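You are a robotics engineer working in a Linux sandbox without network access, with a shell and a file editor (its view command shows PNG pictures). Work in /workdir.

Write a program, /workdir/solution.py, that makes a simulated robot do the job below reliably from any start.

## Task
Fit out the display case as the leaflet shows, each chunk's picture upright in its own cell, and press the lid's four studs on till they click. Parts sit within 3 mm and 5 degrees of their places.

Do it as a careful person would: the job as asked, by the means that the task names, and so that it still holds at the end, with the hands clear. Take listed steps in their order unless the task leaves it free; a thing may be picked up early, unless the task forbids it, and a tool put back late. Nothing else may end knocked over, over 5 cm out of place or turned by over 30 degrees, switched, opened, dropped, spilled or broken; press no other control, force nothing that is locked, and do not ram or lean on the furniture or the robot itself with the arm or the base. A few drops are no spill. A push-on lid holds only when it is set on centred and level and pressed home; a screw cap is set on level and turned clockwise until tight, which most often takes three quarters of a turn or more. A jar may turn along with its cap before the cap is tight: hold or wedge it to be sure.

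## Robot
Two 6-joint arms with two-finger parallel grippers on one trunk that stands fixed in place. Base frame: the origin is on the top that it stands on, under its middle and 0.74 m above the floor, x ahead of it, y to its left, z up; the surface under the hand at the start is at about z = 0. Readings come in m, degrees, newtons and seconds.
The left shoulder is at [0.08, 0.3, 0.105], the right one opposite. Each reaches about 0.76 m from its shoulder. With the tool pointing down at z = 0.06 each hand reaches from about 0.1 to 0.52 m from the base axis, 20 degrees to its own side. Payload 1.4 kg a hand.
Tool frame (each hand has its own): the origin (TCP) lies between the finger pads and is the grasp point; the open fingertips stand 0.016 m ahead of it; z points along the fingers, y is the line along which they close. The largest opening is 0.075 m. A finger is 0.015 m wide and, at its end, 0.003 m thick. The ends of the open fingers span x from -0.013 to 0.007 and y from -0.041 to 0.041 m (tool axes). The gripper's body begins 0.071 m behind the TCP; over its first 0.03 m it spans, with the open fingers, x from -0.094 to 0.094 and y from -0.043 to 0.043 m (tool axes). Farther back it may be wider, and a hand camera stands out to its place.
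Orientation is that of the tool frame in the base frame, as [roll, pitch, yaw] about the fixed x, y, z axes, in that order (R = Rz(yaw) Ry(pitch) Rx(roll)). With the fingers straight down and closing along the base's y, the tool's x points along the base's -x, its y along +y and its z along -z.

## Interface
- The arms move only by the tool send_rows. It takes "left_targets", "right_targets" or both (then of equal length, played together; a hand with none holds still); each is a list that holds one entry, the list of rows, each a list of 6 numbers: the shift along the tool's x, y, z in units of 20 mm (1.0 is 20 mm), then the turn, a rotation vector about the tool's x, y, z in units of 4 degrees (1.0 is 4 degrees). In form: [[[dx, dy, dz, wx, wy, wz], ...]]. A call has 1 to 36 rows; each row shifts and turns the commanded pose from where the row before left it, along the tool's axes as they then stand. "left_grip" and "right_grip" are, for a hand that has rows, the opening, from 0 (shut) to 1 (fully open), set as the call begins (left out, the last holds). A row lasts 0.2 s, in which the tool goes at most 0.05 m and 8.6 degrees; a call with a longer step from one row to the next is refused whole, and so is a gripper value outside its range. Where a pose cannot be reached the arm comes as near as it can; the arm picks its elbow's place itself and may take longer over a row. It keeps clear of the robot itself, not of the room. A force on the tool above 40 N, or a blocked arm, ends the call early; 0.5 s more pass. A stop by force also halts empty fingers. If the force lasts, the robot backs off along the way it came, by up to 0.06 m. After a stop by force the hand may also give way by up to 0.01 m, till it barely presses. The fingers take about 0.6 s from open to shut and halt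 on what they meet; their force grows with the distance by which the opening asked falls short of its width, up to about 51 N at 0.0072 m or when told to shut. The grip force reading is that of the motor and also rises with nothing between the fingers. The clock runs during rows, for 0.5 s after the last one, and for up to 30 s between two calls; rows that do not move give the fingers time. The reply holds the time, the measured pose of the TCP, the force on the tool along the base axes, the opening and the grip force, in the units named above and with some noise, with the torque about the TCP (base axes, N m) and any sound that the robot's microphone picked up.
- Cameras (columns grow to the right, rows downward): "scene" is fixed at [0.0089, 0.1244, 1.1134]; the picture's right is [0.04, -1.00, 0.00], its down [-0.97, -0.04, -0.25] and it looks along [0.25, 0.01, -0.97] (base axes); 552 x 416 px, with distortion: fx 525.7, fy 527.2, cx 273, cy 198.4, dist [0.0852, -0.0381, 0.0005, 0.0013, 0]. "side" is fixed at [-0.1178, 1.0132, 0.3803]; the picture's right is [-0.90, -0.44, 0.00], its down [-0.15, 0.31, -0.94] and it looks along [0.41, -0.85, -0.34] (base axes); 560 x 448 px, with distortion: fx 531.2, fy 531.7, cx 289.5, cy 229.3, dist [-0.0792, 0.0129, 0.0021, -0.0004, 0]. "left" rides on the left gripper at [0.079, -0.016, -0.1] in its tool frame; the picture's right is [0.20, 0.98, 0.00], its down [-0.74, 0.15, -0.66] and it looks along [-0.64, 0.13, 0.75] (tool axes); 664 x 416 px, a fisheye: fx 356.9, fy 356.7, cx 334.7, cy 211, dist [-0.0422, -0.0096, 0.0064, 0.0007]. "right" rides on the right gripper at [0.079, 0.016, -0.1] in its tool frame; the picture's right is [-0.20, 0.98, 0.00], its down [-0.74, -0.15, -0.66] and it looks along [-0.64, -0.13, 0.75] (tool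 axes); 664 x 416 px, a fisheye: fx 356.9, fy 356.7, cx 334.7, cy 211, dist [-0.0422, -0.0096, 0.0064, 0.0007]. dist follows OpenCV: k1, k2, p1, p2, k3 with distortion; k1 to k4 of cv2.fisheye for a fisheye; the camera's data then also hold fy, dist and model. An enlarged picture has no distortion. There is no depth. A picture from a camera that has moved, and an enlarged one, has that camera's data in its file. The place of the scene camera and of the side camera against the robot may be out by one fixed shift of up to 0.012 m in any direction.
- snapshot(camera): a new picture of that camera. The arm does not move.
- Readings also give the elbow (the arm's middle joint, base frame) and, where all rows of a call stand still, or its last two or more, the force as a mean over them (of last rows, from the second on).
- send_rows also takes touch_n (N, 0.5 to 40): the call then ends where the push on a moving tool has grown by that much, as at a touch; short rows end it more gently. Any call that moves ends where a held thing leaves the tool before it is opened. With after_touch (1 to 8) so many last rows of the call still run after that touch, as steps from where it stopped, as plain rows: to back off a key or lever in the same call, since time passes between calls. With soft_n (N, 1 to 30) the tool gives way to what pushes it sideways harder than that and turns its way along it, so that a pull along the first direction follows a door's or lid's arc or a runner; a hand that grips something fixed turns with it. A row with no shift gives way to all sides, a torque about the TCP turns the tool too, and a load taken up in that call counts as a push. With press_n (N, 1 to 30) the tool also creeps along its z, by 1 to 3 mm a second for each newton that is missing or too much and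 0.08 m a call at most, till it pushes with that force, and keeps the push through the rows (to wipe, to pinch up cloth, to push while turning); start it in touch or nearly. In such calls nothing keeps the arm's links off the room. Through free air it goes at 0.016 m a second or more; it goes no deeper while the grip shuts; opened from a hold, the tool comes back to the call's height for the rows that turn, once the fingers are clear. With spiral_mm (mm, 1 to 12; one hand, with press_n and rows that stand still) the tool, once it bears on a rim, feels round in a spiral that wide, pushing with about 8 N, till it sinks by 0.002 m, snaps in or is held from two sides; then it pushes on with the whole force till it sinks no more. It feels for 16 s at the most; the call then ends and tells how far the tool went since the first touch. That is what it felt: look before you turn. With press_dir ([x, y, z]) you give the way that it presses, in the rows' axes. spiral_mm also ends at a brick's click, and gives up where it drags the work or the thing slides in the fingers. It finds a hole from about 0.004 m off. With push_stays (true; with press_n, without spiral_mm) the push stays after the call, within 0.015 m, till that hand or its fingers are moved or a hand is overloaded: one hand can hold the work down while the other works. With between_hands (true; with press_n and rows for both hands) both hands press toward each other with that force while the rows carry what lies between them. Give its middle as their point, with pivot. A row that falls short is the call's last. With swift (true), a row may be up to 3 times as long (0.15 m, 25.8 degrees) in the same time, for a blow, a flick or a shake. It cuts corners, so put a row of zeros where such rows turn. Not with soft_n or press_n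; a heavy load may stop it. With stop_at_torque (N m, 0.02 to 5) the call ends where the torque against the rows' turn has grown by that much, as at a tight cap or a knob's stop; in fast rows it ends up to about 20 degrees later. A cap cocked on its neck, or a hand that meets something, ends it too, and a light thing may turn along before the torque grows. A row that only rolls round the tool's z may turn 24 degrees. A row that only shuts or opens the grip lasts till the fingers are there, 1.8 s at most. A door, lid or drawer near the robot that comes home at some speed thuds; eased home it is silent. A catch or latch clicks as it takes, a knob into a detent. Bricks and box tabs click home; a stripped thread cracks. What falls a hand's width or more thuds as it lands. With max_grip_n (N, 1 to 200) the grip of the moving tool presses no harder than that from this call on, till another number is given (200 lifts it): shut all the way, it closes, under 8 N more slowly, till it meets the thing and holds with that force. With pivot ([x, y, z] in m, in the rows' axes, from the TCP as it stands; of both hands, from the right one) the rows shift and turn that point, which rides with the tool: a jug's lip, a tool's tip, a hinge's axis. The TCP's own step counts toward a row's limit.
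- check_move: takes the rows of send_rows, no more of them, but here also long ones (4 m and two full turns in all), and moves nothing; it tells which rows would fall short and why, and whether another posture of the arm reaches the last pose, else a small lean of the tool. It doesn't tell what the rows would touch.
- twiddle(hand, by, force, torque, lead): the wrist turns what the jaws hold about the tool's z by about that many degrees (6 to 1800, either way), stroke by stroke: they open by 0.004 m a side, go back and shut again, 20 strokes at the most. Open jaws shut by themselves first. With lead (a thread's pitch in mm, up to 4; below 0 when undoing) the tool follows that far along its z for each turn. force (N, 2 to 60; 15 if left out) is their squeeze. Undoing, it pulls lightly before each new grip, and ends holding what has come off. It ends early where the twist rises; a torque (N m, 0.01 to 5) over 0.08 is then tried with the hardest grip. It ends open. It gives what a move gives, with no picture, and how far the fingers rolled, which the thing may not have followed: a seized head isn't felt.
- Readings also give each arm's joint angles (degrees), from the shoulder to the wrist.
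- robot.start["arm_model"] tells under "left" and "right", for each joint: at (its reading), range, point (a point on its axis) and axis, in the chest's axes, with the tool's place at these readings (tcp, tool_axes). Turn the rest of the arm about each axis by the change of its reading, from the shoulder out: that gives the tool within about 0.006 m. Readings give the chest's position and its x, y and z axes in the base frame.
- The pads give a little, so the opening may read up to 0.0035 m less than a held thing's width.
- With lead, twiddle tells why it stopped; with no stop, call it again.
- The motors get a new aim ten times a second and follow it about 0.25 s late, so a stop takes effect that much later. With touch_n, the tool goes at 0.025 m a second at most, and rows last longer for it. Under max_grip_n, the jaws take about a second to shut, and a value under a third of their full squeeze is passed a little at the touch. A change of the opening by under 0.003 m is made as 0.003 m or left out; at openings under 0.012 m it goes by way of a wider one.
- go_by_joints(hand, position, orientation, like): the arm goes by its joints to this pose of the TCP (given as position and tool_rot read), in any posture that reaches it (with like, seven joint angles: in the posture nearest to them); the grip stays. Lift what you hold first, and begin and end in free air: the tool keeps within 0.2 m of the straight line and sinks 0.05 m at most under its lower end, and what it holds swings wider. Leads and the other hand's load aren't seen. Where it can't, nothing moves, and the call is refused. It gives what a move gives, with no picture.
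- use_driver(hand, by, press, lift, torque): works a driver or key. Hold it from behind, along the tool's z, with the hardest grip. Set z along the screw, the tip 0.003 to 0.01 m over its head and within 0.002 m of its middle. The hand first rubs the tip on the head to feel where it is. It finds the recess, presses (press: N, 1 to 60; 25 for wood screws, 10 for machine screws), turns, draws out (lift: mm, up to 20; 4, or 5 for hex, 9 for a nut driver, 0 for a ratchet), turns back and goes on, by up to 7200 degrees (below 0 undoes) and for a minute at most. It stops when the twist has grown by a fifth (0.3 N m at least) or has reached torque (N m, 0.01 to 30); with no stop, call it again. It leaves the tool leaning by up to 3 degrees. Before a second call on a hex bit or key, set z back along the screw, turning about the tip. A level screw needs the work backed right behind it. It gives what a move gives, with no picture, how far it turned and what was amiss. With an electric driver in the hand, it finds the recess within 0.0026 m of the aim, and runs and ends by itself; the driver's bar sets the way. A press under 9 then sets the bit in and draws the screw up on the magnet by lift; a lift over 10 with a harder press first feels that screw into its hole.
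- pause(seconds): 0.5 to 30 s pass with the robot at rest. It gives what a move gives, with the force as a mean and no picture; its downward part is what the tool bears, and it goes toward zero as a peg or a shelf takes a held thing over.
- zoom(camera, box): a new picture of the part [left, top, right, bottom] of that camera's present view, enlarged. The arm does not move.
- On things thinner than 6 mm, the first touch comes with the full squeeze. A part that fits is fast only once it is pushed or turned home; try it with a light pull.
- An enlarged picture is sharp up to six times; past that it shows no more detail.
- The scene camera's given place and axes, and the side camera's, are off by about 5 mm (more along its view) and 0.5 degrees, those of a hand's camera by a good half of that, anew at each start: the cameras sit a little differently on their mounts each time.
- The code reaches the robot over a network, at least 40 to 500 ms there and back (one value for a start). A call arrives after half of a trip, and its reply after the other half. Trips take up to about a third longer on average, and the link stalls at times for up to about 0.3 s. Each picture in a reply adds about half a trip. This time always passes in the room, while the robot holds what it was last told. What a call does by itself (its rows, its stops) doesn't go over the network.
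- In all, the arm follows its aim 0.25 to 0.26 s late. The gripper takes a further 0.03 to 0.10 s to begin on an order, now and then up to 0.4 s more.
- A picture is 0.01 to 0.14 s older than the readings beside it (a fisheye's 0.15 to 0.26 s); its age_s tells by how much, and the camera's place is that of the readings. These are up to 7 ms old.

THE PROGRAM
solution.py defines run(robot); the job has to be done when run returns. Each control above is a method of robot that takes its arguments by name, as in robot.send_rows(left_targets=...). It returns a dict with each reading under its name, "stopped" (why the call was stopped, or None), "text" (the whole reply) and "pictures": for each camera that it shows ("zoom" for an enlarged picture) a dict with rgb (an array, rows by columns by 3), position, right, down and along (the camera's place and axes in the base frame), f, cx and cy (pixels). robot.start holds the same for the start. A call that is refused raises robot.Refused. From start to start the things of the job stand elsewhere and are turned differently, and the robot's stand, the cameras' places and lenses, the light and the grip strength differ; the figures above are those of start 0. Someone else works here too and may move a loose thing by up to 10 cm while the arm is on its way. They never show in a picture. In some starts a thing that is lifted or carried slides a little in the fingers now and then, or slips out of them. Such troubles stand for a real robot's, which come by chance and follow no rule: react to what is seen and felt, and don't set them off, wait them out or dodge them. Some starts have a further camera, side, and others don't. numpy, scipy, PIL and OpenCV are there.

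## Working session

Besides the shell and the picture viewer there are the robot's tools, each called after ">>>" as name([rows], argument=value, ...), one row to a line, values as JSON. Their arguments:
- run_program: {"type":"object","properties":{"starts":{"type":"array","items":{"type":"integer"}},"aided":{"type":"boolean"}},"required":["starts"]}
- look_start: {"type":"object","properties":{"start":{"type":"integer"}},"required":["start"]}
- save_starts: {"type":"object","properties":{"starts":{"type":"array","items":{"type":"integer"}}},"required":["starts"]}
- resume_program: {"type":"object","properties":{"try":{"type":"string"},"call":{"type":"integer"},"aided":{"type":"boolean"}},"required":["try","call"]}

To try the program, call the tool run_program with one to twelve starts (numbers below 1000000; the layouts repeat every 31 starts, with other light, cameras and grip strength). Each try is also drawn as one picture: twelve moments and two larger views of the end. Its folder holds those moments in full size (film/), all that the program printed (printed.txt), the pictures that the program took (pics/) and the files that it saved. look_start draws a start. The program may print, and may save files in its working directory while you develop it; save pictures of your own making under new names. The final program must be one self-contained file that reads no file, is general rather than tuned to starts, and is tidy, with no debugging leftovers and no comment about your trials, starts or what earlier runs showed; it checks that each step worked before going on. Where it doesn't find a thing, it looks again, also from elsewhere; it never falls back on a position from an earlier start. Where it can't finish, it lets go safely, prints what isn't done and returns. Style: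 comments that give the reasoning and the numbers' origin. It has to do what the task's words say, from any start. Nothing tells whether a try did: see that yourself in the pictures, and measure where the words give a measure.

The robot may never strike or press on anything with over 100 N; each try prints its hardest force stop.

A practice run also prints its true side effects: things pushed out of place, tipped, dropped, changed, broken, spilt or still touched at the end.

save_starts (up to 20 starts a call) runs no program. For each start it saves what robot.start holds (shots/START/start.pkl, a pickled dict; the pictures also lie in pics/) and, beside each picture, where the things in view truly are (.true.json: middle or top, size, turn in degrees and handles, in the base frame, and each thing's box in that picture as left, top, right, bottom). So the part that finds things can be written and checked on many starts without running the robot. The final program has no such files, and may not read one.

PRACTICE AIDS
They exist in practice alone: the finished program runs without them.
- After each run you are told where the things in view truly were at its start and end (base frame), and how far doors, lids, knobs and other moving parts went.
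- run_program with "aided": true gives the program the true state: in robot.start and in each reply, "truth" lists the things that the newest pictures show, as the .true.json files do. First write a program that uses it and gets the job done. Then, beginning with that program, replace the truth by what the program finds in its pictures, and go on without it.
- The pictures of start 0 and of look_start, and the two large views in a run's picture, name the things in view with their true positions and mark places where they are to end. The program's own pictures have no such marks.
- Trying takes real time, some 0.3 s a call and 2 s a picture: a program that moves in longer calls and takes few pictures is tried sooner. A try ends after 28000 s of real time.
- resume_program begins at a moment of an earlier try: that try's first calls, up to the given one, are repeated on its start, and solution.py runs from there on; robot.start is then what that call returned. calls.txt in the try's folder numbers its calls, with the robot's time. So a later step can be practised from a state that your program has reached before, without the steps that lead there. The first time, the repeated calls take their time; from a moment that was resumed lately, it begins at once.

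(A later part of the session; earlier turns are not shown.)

```bash
cd /workdir && sed -n 246,565p src/90_job.py
```

```text
            self.track(part, self.close_up(arm.side, carry(part.T, STUD.corners)))
        T = part.T @ grip
        arm.move(shifted(T, min(rise, clear) * UP), T, step=0.008)
        held = self.close_on(arm, part, lie, grip)
        self.raise_hand(arm, rise)
        if not held:
            part.known = False
            raise Setback(f"the fingers missed the {part.name}")

    def raise_hand(self, arm, rise):
        in_case = arm.load and (np.abs((inverse(self.case.T) @ arm.load.T)[:2, 3]) < [2 * CELL_PITCH, ROW_PITCH]).all()
        if in_case:
            self.lift_out(arm, rise)
        arm.withdraw(0 if in_case else rise)

    def lift_out(self, arm, rise):
        """Lift a part straight up. If it binds in the case, that comes along with its 5 N and is set down again."""
        part = arm.load
        arm.move(shifted(arm.T, rise * UP), step=0.008)
        if arm.bearing < -part.weight - 2.7:
            self.press(arm, 9, [arm.command] * 24)
            self.case.loosen([5 * MM, 5 * MM, 0], [0, 0, 2 * DEG])
            self.let_go(arm)
            raise Setback(f"the {part.name} is stuck in the case")

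    def close_on(self, arm, part, lie, grip):
        """Shut the fingers on a part. If they do not meet it, they open again."""
        T, opening = part.T @ grip, arm.gap
        if arm.bearing < BEARS and length(apart(arm.T, T)[:3]) > 1.2 * MM:
            arm.move(T)
        for _ in range(4):
            if arm.bearing > BEARS:     # the fingertips have come down on the mat
                arm.move(shifted(arm.T, 1.5 * MM * UP))
        trace("at grasp", apart(arm.T, T) / U_)
        if isinstance(lie, Cornered):
            # If the hand leans, its lower finger has to stay on the mat as it closes, or the upper one passes over the part.
            arm.move(shifted(arm.T, -12 * MM * abs(T[2, 1]) * UP), free=False)
            for force in 6, 200:        # gently first, lest a part caught by the very tips be shot out of reach
                arm.send([arm.command] * 5, 0, max_grip_n=force)
        arm.grip(0)
        part.handled = True
        if not lie.width[0] - 2 * MM < arm.gap < lie.width[1] + 2 * MM:
            arm.grip(opening)
            arm.loosen(0.5 * DEG)       # what misled me may have led me to correct the arm wrongly, too
            self.belief.loosen(part, in_own_axes(part.T, spread([5 * MM, 5 * MM, 0], [0, 0, 0.1])))
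            return False
        part.ride_on(arm)
        arm.load, part.lie, part.shape, part.fitted = part, lie, lie.shape, False
        part.settle_in(inverse(grip))
        return True

    def sight_part(self, arm, part):
        picture = self.picture(arm.side)
        if part.parent is not self.belief:
            self.sight(self.rack if part.parent is self.rack else self.case, picture)
        self.sight(part, picture)
        if part.in_doubt:       # from afar, the ways in which a part may lie look much alike
            T = part.T
            if part in self.studs:
                picture = self.close_up(arm.side, carry(T, STUD.spread_points(1.8)))
            self.choose(part, [(picture, *guess) for guess in [(T, part.lie, DEG), *part.lies_at(T @ inverse(part.lie.T))]])
            part.in_doubt = part in self.dividers and part.lie is part.flat     # its notch may not have been in view
            self.expect(part, T)

    def see_load(self, arm, picture):
        """Measure how the part lies in the hand, where it may have slid. Where the fingers hide it, their gap must do."""
        part = arm.load
        if arm.has_lost_load():
            raise Setback(f"the {part.name} has slipped from the hand")
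        own = adjoint(inverse(part.local))
        slides = (spread(np.array([size, 0.1, size]) * MM, np.array([0.1, 1.2 * size, 0.1]) * DEG) for size in (0.5, 4))
        self.measure(part, picture, *(own @ slide @ own.T for slide in slides))
        trace("in hand", part.name, as_six(part.local) / U_)

    def put_down(self, arm, rest):
        part = arm.load
        self.travel(arm, joints_for(arm.side, over(rest @ inverse(part.local), 0.02)))
        self.see_load(arm, self.picture(arm.side))
        T = rest @ inverse(part.local)
        arm.move(shifted(T, 0.02 * UP), shifted(T, 3 * MM * UP), step=0.008, free=False)
        self.press(arm, 2)
        on_edge = part in self.dividers and part.lie is part.upright
        if on_edge:         # barely open, the fingers keep it from toppling till it has stopped rocking
            arm.grip(arm.gap + 5 * MM)
        arm.grip(part.lie.opening)
        arm.load, off = None, apart(rest, part.T) * [1, 1, 0, 0, 0, 1]
        part.rest_at(advanced(rest, off), 2 * MM, 2 * MM / part.shape.radius)
        part.known = part.lie is part.upright
        arm.withdraw(0.02)
        if on_edge:
            part.known = self.fit(part, self.picture(arm.side), spread(MM, DEG)).share > 0.65

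    def set_aside(self, arm):
        """Put down what a hand holds where it can best go on to its seat; a tipped part is rolled over, if it can be."""
        part, grip = arm.load, inverse(arm.load.local)
        only_this = np.array([[0 if one is arm else np.inf] for one in self.arms])
        retaking = part.upright.grips, np.minimum(self.seat_costs(part), 50) + part.upright.costs
        rests = [part.lie.rolled(grip)] * 3 if isinstance(part.lie, Tipped) else []
        for rest in rests + [part.lie.T] * 3:
            jutting = max(MM - carry(rest @ grip, finger_corners(part.lie.opening, 1)[0])[:, 2].min(), 0)
            relay = self.relay(part, (shifted(rest @ grip, (jutting + MM) * UP)[None], only_this), retaking)
            if relay and self.may_go(arm, relay[2] @ rest @ grip):
                return self.put_down(arm, relay[2] @ rest)
        raise Setback(f"there is no spot to put the {part.name} on")

    def drag_clear(self, part):
        """Draw a part that lies too close to something for any grip into the open, under the shut fingertips."""
        lie, height = part.lie, carry(part.lie.T, part.shape.corners)[:, 2].max() * UP
        costs = 3 * lie.costs + [self.rate(part, arm, shifted(part.T, height) @ lie.grips, 0.03, 0) for arm in self.arms]
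        k, g = np.unravel_index(costs.argmin(), costs.shape)
        if np.isinf(costs[k, g]):       # half hidden and from afar, it may have seemed to lie where it does not
            picture, _ = self.look_from_elsewhere(carry(part.T, part.shape.corners))
            part.known = picture is not None and self.find(part, picture, part.surroundings())
            raise Setback(f"no hand can reach the {part.name}")
        arm, in_doubt = self.arms[k], part.in_doubt
        self.travel(arm, joints_for(arm.side, over(shifted(part.T, height) @ lie.grips[g], 0.03)), lie.opening)
        self.sight_part(arm, part)
        if in_doubt:            # seen from close by, it may turn out to have room after all
            return
        ways = np.vstack([circle(far * MM, 0, 16) for far in (5, 10, 15, 22, 30)])
        points = carry(part.T, part.shape.spread_points(1)) + ways[:, None] + 0.014 * UP
        room = np.min([np.minimum(shape.clearance(T, points), 0.02) for shape, T in self.solids([part])], 0)
        way = ways[np.argmin(((0.02 - room) ** 2).mean(1))]
        T = shifted(part.T, height) @ lie.grips[g]
        arm.move(shifted(T, 0.03 * UP), shifted(T, 4 * MM * UP), step=0.008, gap=0)
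        self.press(arm, 2)
        self.press(arm, 2, arm.commands_near([shifted(arm.T, share * way) for share in np.linspace(0.1, 1.1, 12)]))
        trace("dragged", way / MM, apart(T, arm.T) / U_)
        part.rest_at(shifted(part.T, way), 0.01, 0.2)
        part.known = False
        arm.withdraw(0.03)

    def meeting(self, giver):
        """A pose in the air to hold a part out in, and the grip with which the other hand is to take it there."""
        part, taker = giver.load, self.other(giver)
        load, back = (part, part.local), pose(-0.08 * UP)
        bounds = [0.18, -0.15, 0.13, -np.pi, -0.9, -1.5], [0.48, 0.15, 0.3, np.pi, 0.9, 1.5]     # where both hands reach
        draws = np.random.default_rng(0).uniform(*bounds, (20000, 6))
        poses = np.tile(np.eye(4), (len(draws), 1, 1))
        poses[:, :3, 3], poses[:, :3, :3] = draws[:, :3], about(2, draws[:, 3]) @ about(1, draws[:, 4]) @ about(0, draws[:, 5])

        def cost(arm, T):       # a camera that looks down sees the part against the mat
            return arm.strain(T) + arm.strain(T @ back) + 2 * (T @ arm.camera.local)[..., 2, 2]

        giving = cost(giver, poses @ inverse(part.local)) + 3 * draws[:, 2]
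        poses, giving, grips = poses[np.argsort(giving)[:2000]], np.sort(giving)[:2000], part.upright.grips
        seating = np.minimum(self.seat_costs(part)[self.arms.index(taker)], 2 * DETOUR) + part.upright.costs
        costs = giving[:, None] + cost(taker, poses[:, None] @ grips) + seating + taking_over(inverse(part.local), grips)
        for index in np.argsort(costs, None)[:min(600, np.isfinite(costs).sum())]:
            T, grip = poses[index // len(grips)], grips[index % len(grips)]
            gives, takes = joints_for(giver.side, T @ inverse(part.local)), joints_for(taker.side, T @ grip @ [np.eye(4), back])
            near, far = self.clearance(taker, takes, part.upright.opening, without=[part], beside=giver.solids(gives))
            if near > 0.007 and far > 0.02 and self.clearance(giver, gives[None], giver.gap, load, beside=[])[0] > 0.025:
                trace("meeting", costs.ravel()[index], as_six(T) / U_, gives / DEG, takes[0] / DEG)
                return gives, takes[1], grip
        raise Setback(f"the hands cannot meet to pass the {part.name}")

    def hand_over(self, giver):
        """Pass a divider that is held by its edges to the other hand, which takes it by its faces."""
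        part, taker = giver.load, self.other(giver)
        gives, waits, grip = self.meeting(giver)
        self.travel(giver, gives)
        self.see_load(giver, self.take_bearings(self.picture(giver.side)))
        self.travel(taker, waits, 0.03)
        try:
            for back in 0.06, 0.035, 0:
                picture = self.take_bearings(self.picture(taker.side))
                if not self.measure(part, picture, spread(0.5 * MM, 0.5 * DEG), spread(3 * MM, 3 * DEG)):
                    giver.shunned.append(gives)
                    raise Setback(f"the {taker.side} hand did not see the {part.name}")
                taker.move(part.T @ grip @ pose(-max(back, 0.03) * UP), part.T @ grip @ pose(-back * UP), step=0.008)
            if not self.close_on(taker, part, part.upright, grip):
                raise Setback(f"the fingers missed the {part.name}")
            giver.load = None
            giver.grip(part.flat.opening)
            part.loosen([4 * MM, 0, 2 * MM], 0)     # seen edge on, its distance was hard to tell
        finally:
            free = taker if giver.load else giver
            free.move(free.T @ pose(-0.07 * UP))
        return taker

    def take_up(self, part, aside=False):
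        """Take a part or, if the plan says so, bring it to a better spot."""
        plan = self.plan(part, aside)
        if not plan:
            return self.drag_clear(part)
        arm, grip, opening, rest = plan
        T = np.array([at @ grip for at in (part.T, rest) if at is not None])
        if self.may_go(arm, *T, *over(T, self.rise_of(part))):
            self.take(arm, part, grip, opening)
            if rest is not None:
                self.put_down(arm, rest)

    def fetch(self, part):
        """Get a part into a hand that can bring it to its seat."""
        for _ in range(24):
            arm = self.hand_of(part)
            if arm in self.arms and part.lie is part.upright:
                return arm
            if arm in self.arms and part in self.dividers:
                return self.hand_over(arm)
            if arm in self.arms:
                self.set_aside(arm)
            if not part.known:
                self.find_again(part)
            self.take_up(part)
        raise Setback(f"no grip on the {part.name} served")

    # ---- fitting

    def tool_at(self, part, seat, height=0.0):
        return part.site.T @ shifted(seat, height * UP) @ inverse(part.local)

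    def off_seat(self, part, seat):
        """How far each corner of a part is from its place (n x 3, in the case's axes)."""
        return carry(inverse(part.site.T) @ part.T, part.shape.corners) - carry(seat, part.shape.corners)

    def see_both(self, arm):
        """Measure the case and the held part. A stud has but a millimetre to spare, so it and its pin are enlarged."""
        part, picture = arm.load, self.picture(arm.side)
        self.sight(self.case, picture)
        if part in self.studs:
            picture = self.close_up(arm.side, np.vstack([carry(T, STUD.corners) for T in (part.T, part.site.T)]))
            if self.height_over(part, part.seat) > 0.02:        # any lower, the stud hides the pin's top
                part.site.forget()
                self.measure(part.site, picture, spread([MM, MM, 0], 0))
        self.see_load(arm, picture)

    def line_up(self, arm, seat, height, tolerance):
        """Hold the part that high over its seat, looking and correcting until it is within the tolerance."""
        part = arm.load
        for attempt in range(6):
            arm.settle(self.tool_at(part, seat, height))
            self.see_both(arm)
            off = self.off_seat(part, seat)
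            trace("line up", as_six(inverse(seat) @ inverse(part.site.T) @ part.T) / U_, np.abs(off[:, :2]).max() / MM)
            if np.abs(off[:, :2]).max() < tolerance + attempt * 0.25 * MM:
                return
        raise Setback(f"the {part.name} could not be lined up")

    def bring(self, arm):
        """Carry the held part to over the handiest of its seats."""
        part, costs = arm.load, []
        for seat in part.seats:
            T = np.array([self.tool_at(part, seat), over(self.tool_at(part, seat), part.depth)])
            costs.append(arm.strain(T).sum())
            if np.isfinite(costs[-1]):
                room = self.clearance(arm, joints_for(arm.side, T), arm.gap + 4 * MM, without=[part], beside=[])
                costs[-1] += 2 * (np.maximum(1 - room / [3 * MM, 0.02], 0) ** 2).sum()
        for k in np.argsort(costs):
            T = self.tool_at(part, part.seats[k])
            if costs[k] < 16 and self.may_go(arm, T, over(T, part.depth)):
                self.travel(arm, joints_for(arm.side, over(T, part.depth)))
                self.see_both(arm)
                return part.seats[k]
        raise Setback(f"the {part.name} cannot be fitted as it is held")

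    def press(self, arm, force, commands=(), **options):
        """Have the robot feel its way straight down till it pushes with this force."""
        down = unit((inverse(arm.command) @ arm.commands_near([shifted(arm.T, -5 * MM * UP)])[0])[:3, 3])
        arm.send([*commands] + [arm.command] * (3 if commands else 7), press_n=force, press_dir=down.tolist(), **options)
        if force > 4:
            arm.ease_off()

    def wiggle(self, arm, size, rows, sink=0.0):
        """Commands that rub the held part's ends to and fro, each at its own pace, so that each passes over
        its slot or pin. The joints' friction swallows up to 2 mm of each stroke."""
        part, poses = arm.load, []
        for k in range(1, rows + 1):
            one, other, lengthwise = size * min((k + 3) / 16, 1, (rows - k) / 4) * np.sin(np.array([1.57, 1.1, 0.45]) * k)
            change = standing(lengthwise, (one + other) / 2, (one - other) / (2 * part.shape.high[0]), -sink * (k / rows) ** 0.6)
            poses.append(part.T @ change @ inverse(part.local))
        self.case.loosen([MM, MM, 0], [0, 0, 0.3 * DEG])
        return arm.commands_near(poses)

    def threading(self, arm, seat, size):
        """Commands that lead a divider into its slots, the end nearer to the hand first."""
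        part, poses = arm.load, []
        end, span = -np.sign(inverse(part.local)[0, 3]), 2 * part.shape.high[0]
        for k in range(1, int(THREADING[-1, 0]) + 1):
            along, *heights = (np.interp(k, THREADING[:, 0], keys) * MM for keys in THREADING.T[1:4])
            swings = [np.interp(k, THREADING[:, 0], keys) * size * np.sin(1.25 * k) for keys in THREADING.T[4:]]
            T = standing(end * along, np.mean(swings), end * (swings[1] - swings[0]) / span, DIVIDER_HEIGHT + np.mean(heights))
            poses.append(self.tool_at(part, seat @ T @ pose(R=about(1, end * (heights[0] - heights[1]) / span))))
        self.case.loosen([MM, MM, 0], [0, 0, 0.3 * DEG])
        return arm.commands_near(poses)

    def let_go(self, arm):
        part = arm.load
        part.ride_on(part.site)         # before the hand comes free and springs aside
        arm.load = None
        arm.grip(arm.gap + 6 * MM if part in self.dividers + self.chunks else part.lie.opening)
        part.loosen(MM, MM / part.shape.radius)
        if part in self.chunks:
            part.assume(self.case, part.seat, [0.1, 0.1, 0.1 * MM], [0.1 * DEG, 0.1 * DEG, 1.0])
        arm.withdraw(part.depth)

    def height_over(self, part, seat):
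        return self.off_seat(part, seat)[:, 2].mean()

    def slot_in(self, arm, seat):
        """A divider goes into its slots with half a millimetre to spare."""
        divider = arm.load
        for size in np.array([3, 3.5, 4, 5]) * MM:
            self.line_up(arm, seat, DIVIDER_HEIGHT + 6 * MM, 1.2 * MM)
            arm.send(self.threading(arm, seat, size))
            trace("shallow", as_six(inverse(seat) @ inverse(self.case.T) @ divider.T) / U_)
            for force in 4, 7, 10:      # held a little askew, it binds on its way down
                self.press(arm, force, self.wiggle(arm, 1.5 * MM, 18))
                self.see_both(arm)
                trace("after wiggle", as_six(inverse(seat) @ inverse(self.case.T) @ divider.T) / U_)
                if self.height_over(divider, seat) < 8 * MM:        # with one end stuck on the rim, it would be 14 mm
                    return self.press(arm, 12)
                if self.off_seat(divider, seat)[:, 2].max() > DIVIDER_HEIGHT - 8 * MM:
                    break
            self.level(arm, seat @ pose((0, 6 * MM, DIVIDER_HEIGHT)))
        raise Setback(f"the {divider.name} did not go down into its slots")

    def level(self, arm, rest):
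        """Press a divider that may have tipped in the fingers down just beside its seat, where it comes to lie level."""
```

```bash
cd /workdir && ls runs/079_start2 | head -30; head -c 5000 runs/079_start2/log.txt; cat exp/e20.py
```

```text
calls.txt
film
film.png
fits.pkl
log.txt
meas.pkl
over.pkl
pics
printed.txt
solution.py
state1.pkl
state10.pkl
state11.pkl
state12.pkl
state13.pkl
state14.pkl
state15.pkl
state16.pkl
state2.pkl
state3.pkl
state4.pkl
state5.pkl
state6.pkl
state7.pkl
state8.pkl
state9.pkl
   0   0 plates 0.96875 124.0 [-2.33 23.23  4.65  0.81  0.13 -0.21]
   6  11   send l 14 {} [251.  459.3 172.4] F [-0.22, 0.18, 0.71] gap 0.0749 
   9  12   send r 23 {} [ -99.2 -490.4  170.4] F [0.52, 0.18, -0.47] gap 0.0749 
  15  22   fit#1 case scene 1 share 0.83 n 729 d [ 4.95 -1.16 -0.65 -0.12 -0.04  0.91] sd [0.48 0.32 1.66 0.27 0.25 0.14]
  15  22   fit#2 case scene 1 share 0.31 n 267 d [-5.16 -6.08 -0.46  0.01  0.12  2.72] sd [0.46 1.21 2.79 0.28 0.29 0.37]
  17  22   fit#3 leaflet scene 1 share 1.00 n 220 d [ 0.58  4.81  6.32 -0.05 -0.41 -0.58] sd [0.19 0.27 1.25 0.23 0.22 0.08]
  17  22   fit#4 leaflet scene 1 share 0.50 n 110 d [ 0.3  13.39 -0.09 -0.    0.    1.44] sd [0.39 1.22 3.43 0.27 0.29 0.13]
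  19  22   fit#5 rack scene 1 share 0.88 n 720 d [ 6.09 -3.28 -3.21 -0.18 -0.11 -1.75] sd [0.37 0.24 2.03 0.24 0.24 0.13]
  19  22   fit#6 rack scene 1 share 0.65 n 533 d [-3.3   3.12 -2.25  0.11  0.09 -1.69] sd [0.45 0.28 2.08 0.24 0.25 0.27]
  48  22   fit#7 red chunk scene 1 share 0.90 n 2285 d [-0.18 -0.04 -0.17  0.02 -0.01 -5.17] sd [0.18 0.2  0.48 0.23 0.23 0.51]
  48  22   fit#8 yellow chunk scene 1 share 0.67 n 2285 d [-0.25 -0.55  0.64  0.01 -0.04 -2.74] sd [0.28 0.41 0.7  0.2  0.23 0.64]
  48  22   fit#9 blue chunk scene 1 share 0.90 n 2285 d [ 0.34 -0.35 -0.24  0.06  0.01 -3.59] sd [0.13 0.47 0.79 0.2  0.24 0.54]
  48  22   fit#10 blue chunk scene 1 share 0.02 n 2285 d [-1.56 -1.92 -0.46  0.02 -0.05  2.02] sd [0.5  0.22 0.99 0.22 0.22 1.7 ]
  48  22   fit#11 pink chunk scene 1 share 0.84 n 2285 d [ 0.2  -0.48  0.3   0.02 -0.    1.23] sd [0.1  0.4  0.71 0.2  0.25 0.57]
  48  22   fit#12 green chunk scene 1 share 0.82 n 2285 d [ 0.56 -0.34  0.39  0.04  0.05  0.79] sd [0.26 0.16 0.6  0.24 0.22 0.41]
  49  22   fit#13 black chunk scene 1 share 0.82 n 2285 d [ 0.37 -0.05 -0.1   0.    0.02  2.72] sd [0.13 0.34 0.82 0.23 0.23 0.73]
  49  22   fit#14 orange chunk scene 1 share 0.80 n 2285 d [ 0.07  0.79 -0.55 -0.04 -0.01  5.71] sd [0.13 0.52 0.82 0.19 0.23 0.68]
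  49  22   fit#15 purple chunk scene 1 share 0.88 n 2285 d [ 0.21  0.09  0.39 -0.03  0.04 -2.02] sd [0.34 0.26 0.59 0.23 0.18 0.6 ]
  52  22   fit#16 lid scene 1 share 0.82 n 304 d [-2.46  2.69 -1.39  0.07  0.06 -0.01] sd [0.35 0.86 1.6  0.19 0.21 0.21]
  52  22   fit#17 lid scene 1 share 0.01 n 2 d [ 0.07 -0.12 -0.1   0.01  0.    0.05] sd [2.07 3.81 3.88 0.24 0.25 1.66]
  53  22   fit#18 stud 1 scene 1 share 0.45 n 30 d [ 0.89 -0.35 -0.2  -0.01  0.02  0.09] sd [0.52 0.66 2.06 0.23 0.24 2.97]
  53  22   fit#19 stud 1 scene 1 share 0.82 n 54 d [-0.57 -0.29 -0.38 -0.01 -0.01  0.29] sd [0.24 0.24 2.44 0.23 0.23 2.93]
  53  22   fit#20 stud 2 scene 1 share 0.45 n 30 d [ 0.87 -0.37 -0.19 -0.01  0.02  0.09] sd [0.52 0.66 2.06 0.23 0.24 2.97]
  53  22   fit#21 stud 2 scene 1 share 0.24 n 16 d [ 0.65 -1.61  0.03  0.    0.    0.08] sd [0.5  0.45 2.12 0.23 0.24 2.98]
  53  22   fit#22 stud 2 scene 1 share 0.30 n 20 d [-3.22 -1.63 -0.02  0.   -0.    0.01] sd [0.57 0.47 2.11 0.23 0.24 2.98]
  53  22   fit#23 stud 2 scene 1 share 0.00 n 0 d [0. 0. 0. 0. 0. 0.] sd [2.41 2.56 2.87 0.23 0.24 3.  ]
  53  22   fit#24 stud 2 scene 1 share 0.00 n 0 d [0. 0. 0. 0. 0. 0.] sd [2.4  2.54 2.86 0.23 0.24 3.  ]
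  53  22   fit#25 stud 2 scene 1 share 0.00 n 0 d [0. 0. 0. 0. 0. 0.] sd [2.42 2.51 2.87 0.23 0.24 3.  ]
  53  22   fit#26 stud 3 scene 1 share 0.24 n 16 d [ 0.65 -1.61  0.03  0.    0.    0.09] sd [0.5  0.45 2.12 0.23 0.24 2.98]
  53  22   fit#27 stud 3 scene 1 share 0.30 n 20 d [-3.22 -1.63 -0.02  0.   -0.    0.01] sd [0.57 0.47 2.11 0.23 0.24 2.98]
  53  22   fit#28 stud 3 scene 1 share 0.00 n 0 d [0. 0. 0. 0. 0. 0.] sd [2.4  2.54 2.86 0.23 0.24 3.  ]
  53  22   fit#29 stud 3 scene 1 share 0.00 n 0 d [0. 0. 0. 0. 0. 0.] sd [2.42 2.51 2.87 0.23 0.24 3.  ]
  53  22   fit#30 stud 3 scene 1 share 0.00 n 0 d [0. 0. 0. 0. 0. 0.] sd [2.4  2.53 2.86 0.23 0.24 3.  ]
  54  22   fit#31 stud 3 scene 1 share 0.00 n 0 d [0. 0. 0. 0. 0. 0.] sd [2.4  2.53 2.85 0.23 0.24 3.  ]
  54  22   fit#32 stud 4 scene 1 share 0.24 n 16 d [ 0.65 -1.61  0.03  0.    0.    0.09] sd [0.5  0.45 2.12 0.23 0.24 2.98]
  54  22   fit#33 stud 4 scene 1 share 0.30 n 20 d [-3.22 -1.63 -0.02  0.   -0.    0.01] sd [0.57 0.47 2.11 0.23 0.24 2.98]
  54  22   fit#34 stud 4 scene 1 share 0.00 n 0 d [0. 0. 0. 0. 0. 0.] sd [2.4  2.54 2.86 0.23 0.24 3.  ]
  54  22   fit#35 stud 4 scene 1 share 0.00 n 0 d [0. 0. 0. 0. 0. 0.] sd [2.42 2.51 2.87 0.23 0.24 3.  ]
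  54  22   fit#36 stud 4 scene 1 share 0.00 n 0 d [0. 0. 0. 0. 0. 0.] sd [2.4  2.53 2.86 0.23 0.24 3.  ]
  54  22   fit#37 stud 4 scene 1 share 0.00 n 0 d [0. 0. 0. 0. 0. 0.] sd [2.4  2.53 2.85 0.23 0.24 3.  ]
  65  23   send r 21 {} [ 306.9 -343.   172.8] F [0.4, -0.31, -0.64] gap 0.0749 
  68  24   send l 31 {'left_grip': 1.0} [303.3  68.6 180.4] F [0.41, 0.23, 0.41] gap 0.0749 
  69  25   fit#38 case left 1 share 0.77 n 382 d [ 3.05 -9.71  1.01  1.52  0.84 -3.53] sd [1.42 0.3  1.57 0.47 0.36 0.16]
  69  25   fit#39 rack left 1 share 0.83 n 584 d [-0# only the parts in tight spots
import traceback
def run(robot):
    try:
        job=Job(robot); job.calibrate_scene_camera(job.lenses['scene'])
        for arm in job.arms: job.calibrate_camera(arm)
        job.persist(job.survey)
        far=[s for s in job.studs if s.T[0,3]>.62 and s.T[1,3]>.49]
        if far:
            job.persist(job.find_front)
            for d in job.dividers: job.persist(job.install,d)
        for p in far or [min(job.chunks,key=lambda c:min(length(c.T[:3,3]-f) for f in FEET))]:
            arm=job.persist(job.fetch,p); log('GOT',p.name); job.set_aside(arm)
        log('DONE')
    except Exception: log(traceback.format_exc())
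```

```bash
cd /workdir && grep -v 'fit#' runs/079_start2/log.txt | sed -n 5,50p | cut -c1-200; cat src/80_parts.py
```

```text
  68  24   send l 31 {'left_grip': 1.0} [303.3  68.6 180.4] F [0.41, 0.23, 0.41] gap 0.0749 
  75  26   send l 32 {'left_grip': 1.0} [209.9 -94.  179.4] F [-1.6, 1.82, -1.14] gap 0.0749 
  80  28   send l 20 {} [302.2 344.  176.1] F [-0.2, -0.05, 0.7] gap 0.0749 
  83  29   send r 22 {'right_grip': 1.0} [ 460.8 -425.3  178. ] F [-2.48, -0.6, -1.29] gap 0.0749 
  85  30 plan green chunk at [ 0.13 -0.35  0.  ] taking 1.05 direct 1.05 right tilt 20 None
  85  30 refused right [-61.08  -6.98 144.01  61.94  -6.46  18.11]
  86  30 plan green chunk at [ 0.13 -0.35  0.  ] taking 1.22 direct 1.22 right tilt 18 None
  87  30 refused right [-23.35  -9.44 143.27  64.13   0.04 -34.39]
  87  30 plan green chunk at [ 0.13 -0.35  0.  ] taking 1.27 direct 1.27 right tilt 14 None
  88  30 refused right [-40.71 -13.66 144.35  62.6    4.78  26.  ]
  88  30 plan green chunk at [ 0.13 -0.35  0.  ] taking 1.85 direct 1.85 right tilt 18 None
  89  30 refused right [-58.34 -10.34 143.98  64.28  -1.23  38.06]
  90  30 plan green chunk at [ 0.13 -0.35  0.  ] taking 2.00 direct 2.00 right tilt 27 None
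  90  30 refused right [ -0.8   -4.46 144.61  65.23   8.92 -40.74]
  91  30 plan green chunk at [ 0.13 -0.35  0.  ] taking 2.30 direct 2.30 right tilt 19 None
  91  30 refused right [-59.47 -14.69 144.84  68.33   2.68  67.03]
  92  30 plan green chunk at [ 0.13 -0.35  0.  ] taking 2.34 direct 2.34 right tilt 18 None
  92  30 refused right [-27.04 -16.24 144.74  68.12  -7.   -67.79]
  93  30 plan green chunk at [ 0.13 -0.35  0.  ] taking 2.47 direct 2.47 right tilt 27 None
  94  30 refused right [-37.93   2.86 137.62  66.1    3.64  15.42]
  95  30 plan green chunk at [ 0.13 -0.35  0.  ] taking 2.51 direct 2.51 right tilt 18 None
  95  30 refused right [-33.85 -16.61 144.71  65.14  12.3   47.85]
  96  30 plan green chunk at [ 0.13 -0.35  0.  ] taking 2.74 direct 2.74 right tilt 21 None
  97  30 refused right [-40.23  -8.56 141.52  65.73  -8.62 -37.97]
  98  30 plan green chunk at [ 0.13 -0.35  0.  ] taking 2.78 direct 2.78 right tilt 21 None
  99  30 refused right [-32.33 -18.93 145.13  71.29 -10.9  -87.15]
 100  30 plan green chunk at [ 0.13 -0.35  0.  ] taking 2.84 direct 2.84 right tilt 21 None
 100  30 refused right [-48.49 -19.08 145.3   72.07   9.45  91.72]
 102  30 plan green chunk at [ 0.13 -0.35  0.  ] taking 3.01 direct 3.01 right tilt 23 None
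 102  30 refused right [ -4.74 -10.23 145.05  68.1    4.09 -61.02]
 104  30 plan green chunk at [ 0.13 -0.35  0.  ] taking 3.42 direct 3.42 right tilt 27 None
 104  30 refused right [-30.17 -18.02 144.66  73.05  18.35  95.11]
 106  30 plan green chunk at [ 0.13 -0.35  0.  ] taking 3.66 direct 3.66 right tilt 31 None
 106  30 refused right [-16.42   6.05 137.87  67.21   4.9  -27.47]
 108  30 plan green chunk at [ 0.13 -0.35  0.  ] taking 3.71 direct 3.71 right tilt 25 None
 108  30 refused right [-13.91 -14.58 144.82  65.22  19.9   39.09]
 112  30 plan green chunk at [ 0.13 -0.35  0.  ] taking 4.30 direct inf right tilt 20 [ 0.18 -0.14]
 113  30 refused right [-69.06 -10.37 145.99  62.46  -8.69  24.83]
 114  30 plan green chunk at [ 0.13 -0.35  0.  ] taking 3.89 direct 3.89 right tilt 18 None
 115  30 refused right [-40.56 -16.16 144.47  65.73 -11.39 -51.69]
 116  30 plan green chunk at [ 0.13 -0.35  0.  ] taking 3.93 direct 3.93 right tilt 18 None
 116  30 refused right [-47.38 -15.93 144.49  67.57   8.1   64.04]
 117  30 plan green chunk at [ 0.13 -0.35  0.  ] taking 4.20 direct 4.20 right tilt 23 None
 118  30 refused right [ -32.41  -18.12  144.72   74.06  -10.97 -101.75]
 118  30 plan green chunk at [ 0.13 -0.35  0.  ] taking 4.25 direct 4.25 right tilt 27 None
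 119  30 refused right [-78.04 -10.53 145.37  71.62  -4.44  78.41]
# ---------------------------------------------------------------- the parts and the ways to hold them

HALF_TURN = standing(0, 0, np.pi)
BOTH_WAYS = [(0, 0), (180, 0)]


def grip_set(yaws, tilts, tip_height, contact=(-0.5, 10.5), offsets=(0,)):
    """Tool poses over the spot where a part lies, and a cost for each; yaws are (degrees, cost) pairs. The hand only ever
    tilts about the line along which it closes, so the pads stay upright. The pads' point contact (x, z in mm) lies over
    the part's middle, or by an offset nearer the camera; the fingers' lowest corner is at tip_height."""
    grips, costs = [], []
    for (yaw, cost), tilt, offset in itertools.product(yaws, tilts, offsets):
        R = about(1, np.pi - tilt * DEG)
        lowest = min((R @ [x, 0, 15.5])[2] for x in (FINGER_EDGE, -5.5))
        place = np.array([-offset - (R @ [contact[0], 0, contact[1]])[0], 0, tip_height - lowest]) * MM
        grips.append(standing(0, 0, yaw * DEG) @ pose(place, R))
        costs.append(cost + (tilt / 22) ** 2 + abs(abs(offset) - abs(offsets[0])) / 50)
    return np.array(grips), np.array(costs)


def taking_over(held, grips):
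    """The cost of each of these grips, on a part that the other hand holds with the grip held, for being near that hand."""
    balls = hand_balls("left", 0.03)
    points = balls[:, :3] @ grips[:, :3, :3].transpose(0, 2, 1) + grips[:, None, :3, 3]
    room = (hand_shape(0.044).clearance(held, points) - balls[:, 3]).min(1)
    return np.where(room > 8 * MM, 2 * np.maximum(1 - room / 0.03, 0), np.inf)


class Lie:
    """A way in which a part may lie: turned by R and showing this shape. grips are tool poses in the part's frame,
    width is the range of what the fingers then close on, and opening what they come with."""

    def __init__(self, shape, width, opening, grips, costs, R=np.eye(3)):
        self.shape, self.width, self.opening, self.costs, self.T = shape, width, opening, costs, shape.resting(R)
        self.grips = inverse(self.T) @ grips


class Tipped(Lie):
    """A round part on its side (90 degrees), on its bevel (135) or on its head (180)."""

    def __init__(self, shape, angle, width, opening):
        R, yaws = about(1, angle * DEG), [(yaw, 0) for yaw in range(0, 360, 30 if angle == 180 else 180)]
        tip_height = carry(shape.resting(R), shape.middle)[2] / MM - 6.2
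        super().__init__(shape, width, opening, *grip_set(yaws, range(-35, 56, 5), tip_height, (1, 12.5)), R)

    def every_way(self, spot):
        return [(spot @ standing(0, 0, yaw * DEG) @ self.T, self, 15 * DEG) for yaw in range(0, 360, 45)]

    def rolled(self, grip):
        """The hand can tilt over by 75 degrees without meeting the table; let go so, the part topples on to its next face."""
        ways = [self.shape.resting(self.T[:3, :3] @ turn(angle * DEG * grip[:3, 1])) for angle in (-75, 75)]
        return min(ways, key=lambda T: 2 * lean_of(T) - lean_of(T @ grip))

    def can_roll(self, grip):
        T = self.rolled(grip) @ grip
        return -36 < np.arctan2(-T[2, 0], -T[2, 2]) / DEG < 51


class Cornered(Lie):
    """A round part in a tight or far spot, from which a hand that may come from any side, and also lean sideways,
    can lift it into the open."""

    def __init__(self, usual, width, opening):
        plain, costs = grip_set([(yaw, 0) for yaw in range(0, 360, 15)], range(-35, 56, 5), 1.5, (-1, 7))
        leans = np.array([0, -10, 10, -18, 18, -25, 25]) * DEG      # any more, and the upper finger misses a stud
        grips = [pose((opening / 2 + 3 * MM) * abs(np.sin(lean)) * UP, turn(np.cross(grip[:3, 1], UP) * lean)) @ grip
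                 for lean in leans for grip in plain]
        costs = np.add.outer((leans / (15 * DEG)) ** 2, costs / 2).ravel()
        super().__init__(usual.shape, width, opening, np.array(grips), costs, usual.T[:3, :3])
        self.usual = usual


class Part(Thing):
    """A thing to be fitted. seats are its allowed poses on its site, the case or a pin; depth is how far it goes straight
    down into them. gives tells how far closing fingers may shift it (mm) and turn it about each axis (degrees)."""

    symmetric, gives, tolerance = True, (1.0, 0.7, 0.7, 1.0), np.array([6, 6, 9]) * MM
    weight = 0.7        # newtons, as a hand feels it

    def __init__(self, name, site, seat):
        super().__init__(site.belief, name, self.upright.shape)
        self.site, self.seat, self.lie, self.fitted = site, seat, self.upright, False

    @property
    def seats(self):
        return [self.seat, self.seat @ HALF_TURN][:1 + self.symmetric]

    @property
    def fitting_costs(self):
        """The cost of fitting it with each of its grips."""
        return self.upright.costs / 2

    def homes(self):
        return [self.site.T @ self.seat] * self.handled

    def ways_to_take(self):
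        """Each time a lie, an opening and a cost. Where there is little room, the fingers may come barely open."""
        return [(self.lie, self.lie.opening, 0), (self.lie, self.lie.width[1] + MM, 3)]

    def settle_in(self, planned):
        """Closing fingers draw a part to their middle and may turn it a little."""
        self.local = shifted(self.local, [0, -carry(self.local, self.shape.middle)[1], 0])
        self.loosen(self.gives[0] * MM, np.array(self.gives[1:]) * DEG)

    def correct(self, change):
        turns = not isinstance(self.shape, Turned)      # a round part's turn is mine to choose
        super().correct(change * [1, 1, 1, 1, 1, turns])


def divider_lies(shape, tip_height, offset, flat_shape, flat_offsets):
    """A divider is held by its faces. When it lies flat it can only be taken by its edges, beside its notches."""
    by_faces = grip_set(BOTH_WAYS, range(-30, 36, 5), tip_height, offsets=[offset])
    by_edges = grip_set(BOTH_WAYS, range(-20, 21, 10), 0.6, (0.7, 13), np.outer(flat_offsets, [1, -1]).ravel())
    return Lie(shape, (3 * MM, 8 * MM), 0.02, *by_faces), Lie(flat_shape, (0.025, 0.031), 0.044, *by_edges, about(0, np.pi / 2))


class Divider(Part):
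    depth, enough, pitch, vague, yaws = 0.036, 0.45, 3 * MM, 2, np.arange(0, 180, 3) * DEG

    def __init__(self, name, case, seat, rack, groove):
        super().__init__(name, case, seat)
        self.rack, self.groove, self.reach = rack, groove, self.shape.high[0] + 0.015
        self.reset(rack, groove, spread([1.0 * MM, 0.3 * MM, 0.3 * MM], [1.0 * DEG, 0.1 * DEG, 0.2 * DEG]))

    def homes(self):
        return super().homes() + [self.rack.T @ self.groove]

    def slats(self, picture, area, half_width, level):
        stencil = functools.partial(slat_stencil, self.shape.high[0] / MM, half_width)
        return sweep(picture, stencil, level, self.reach, self.pitch, self.yaws, area)

    def guesses(self, picture, area):
        return self.slats(picture, area, 4, DIVIDER_HEIGHT)

    def fallen_spots(self, picture, area):
        return self.slats(picture, area, 13, 6 * MM)

    def lies_at(self, spot):
        return [(spot @ way @ self.flat.T, self.flat, 2 * DEG) for way in (np.eye(4), HALF_TURN)]

    def settle_in(self, planned):
        super().settle_in(planned)
        if self.lie is self.upright:        # its faces lie on the pads
            self.assume(self.parent, planned, [0.1, 0.3 * MM, 0.1], [0.5 * DEG, 1.0, 0.3 * DEG])
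        else:
            self.loosen(0, [4 * DEG, DEG, DEG])


class LongDivider(Divider):
    surplus = 0.4       # with its ends out of view, it fits fairly well a notch's width further along
    # Held between the middle notch and the next.
    upright, flat = divider_lies(LONG_DIVIDER, 12, -18, LONG_FLAT, (22, 48, 92, 120))


class ShortDivider(Divider):
    # Held off its middle, so that the fingers end up beside the long divider.
    upright, flat = divider_lies(SHORT_DIVIDER, 14, 27, SHORT_FLAT, (30, 15, 52))


class RoundPart(Part):
    def ways_to_take(self):
        if isinstance(self.lie, Cornered):
            self.lie = self.lie.usual
        opening = self.any_width[1] + 3.5 * MM if self.lie is self.upright else self.lie.opening
        return super().ways_to_take() + [(Cornered(self.lie, self.any_width, opening), opening, 3.5)]

    def fallen_spots(self, picture, area):
        return Thing.guesses(self, picture, area)

    def lies_at(self, spot):
        return [(spot, self.upright, 1.0), (spot @ self.on_head.T, self.on_head, 1.0), *self.on_side.every_way(spot)]


class ChunkPart(RoundPart):
    stencil, level, reach, pitch, enough, symmetric = staticmethod(chunk_stencil), 0.01, 0.027, 3 * MM, 0.45, False
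    depth, gives, tolerance = 0.036, (1.5, 1.5, 1.5, 7.0), np.array([1.5, 1.5, 5]) * MM
    on_side, on_head = (Tipped(LUMP, angle, (0.025, 0.039), 0.054) for angle in (90, 180))
    any_width = 0.018, 0.042
    favour = 1.0        # if its picture shows, that settles it

    def __init__(self, colour, case, seat):
        # Its flattest sides are those above and below the picture.
        grips = grip_set(BOTH_WAYS + [(90, 0.5), (270, 0.5)], range(-30, 51, 5), 4, (-2.5, 8))
        self.upright = Lie(Chunk(colour), (0.025, 0.039), 0.052, *grips)
        super().__init__(f"{colour} chunk", case, seat)

    def guesses(self, picture, area):
        return [standing(*picture.on_level(uv, CHUNK_HEIGHT)[:2], yaw)
                for _, colour, uv, yaw in chunks_in(picture, *area.ravel()) if colour == self.upright.shape.colour]

    def fallen_spots(self, picture, area):
        """Among other things it is no lump on the mat, but its picture may show."""
        near = inverse(picture.T) @ standing(*self.T[:2, 3])
        T, _ = self.upright.shape.search(picture, near, 0.13, np.arange(0, 360, 12) * DEG)
        return [picture.T @ T] + super().fallen_spots(picture, area)

    def confirm(self, picture):
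        """On its side, its outline is the same either way round; the end that faces the camera is painted or not."""
        if self.lie is self.on_side:
            near_end = CHUNK_HEIGHT * ((inverse(self.T) @ picture.T)[2, 3] > CHUNK_HEIGHT / 2)
            tints = tint(picture.sample(picture.pixel(carry(self.T, level_grid(8, MM, near_end)))))
            if (length(tints.std((0, 1))) > 0.18) != (near_end > 0):
                self.rest_at(self.T @ pose(CHUNK_HEIGHT * UP, about(0, np.pi)), 3 * MM, 5 * DEG)


def shows_brass(picture, T, shape):
    tints = tint(picture.sample(picture.pixel(carry(T, shape.spread_points(0.6, 4 * MM)))))
    return brass_like(tints, reddest=0.65).mean() > 0.2         # from close by, its shaded side looks redder


class LidPart(Part):
    stencil, level, reach, pitch, enough, depth = staticmethod(brass_stencil), 0.0135, 0.024, 2 * MM, 0.4, 0.03
    least, weight = 60, 2.7
    upright = Lie(LID, (0.017, 0.024), 0.04, *grip_set([(yaw, 0) for yaw in range(0, 360, 30)], range(-10, 41, 5), 7))
    fitting_costs = 2 * upright.costs       # seen from a hand that tilts much, it mirrors the room and hides the case

    def guesses(self, picture, area):
        for knob in super().guesses(picture, area):
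            yaw, haze = lid_yaw(picture, knob[:3, 3])
            if haze > 0.2:
                yield knob @ standing(0, 0, yaw)

    fallen_spots = guesses

    def lies_at(self, spot):
        return [(spot, self.upright, 3 * DEG)]

    def shows_colour(self, picture, T):
        """Much of its outline also fits the bare case, or the lid itself shifted along a side; the knob does not."""
        return shows_brass(picture, T, LID.knob)


class Stud(RoundPart):
    stencil, level, reach, pitch, enough, depth = staticmethod(brass_stencil), 0.008, 0.024, 2 * MM, 0.45, 0.02
    upright = Lie(STUD, (0.012, 0.018), 0.032, *grip_set([(yaw, 0) for yaw in range(0, 360, 15)], range(-30, 56, 5), 4))
    on_side, on_bevel, on_head = (Tipped(STUD, angle, (0.012, 0.018), 0.032) for angle in (90, 135, 180))
    any_width = 0.012, 0.022
    # Unless the wrist is right over the stud, a push winds up its soft joints, and at the click they kick the case.
    fitting_costs = upright.costs / 2 + (((upright.grips @ [-0.0445, 0, -0.2, 1])[:, :2] / 0.04) ** 2).sum(1)

    @property
    def seats(self):
        return [self.seat @ standing(0, 0, yaw * DEG) for yaw in range(0, 360, 15)]

    def lies_at(self, spot):
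        return super().lies_at(spot) + self.on_bevel.every_way(spot)

    def shows_colour(self, picture, T):
        return shows_brass(picture, T, STUD)

    def could_be(self, picture, T, share, others):
        """So small an outline also fits many a corner of other things, but a stud stands by itself."""
        alone = all(shape.clearance(place, carry(T, STUD.middle[None]))[0] > 0.012 for shape, place in others)
        return self.handled or (alone and (picture.camera == "scene" or share > 0.75))
```

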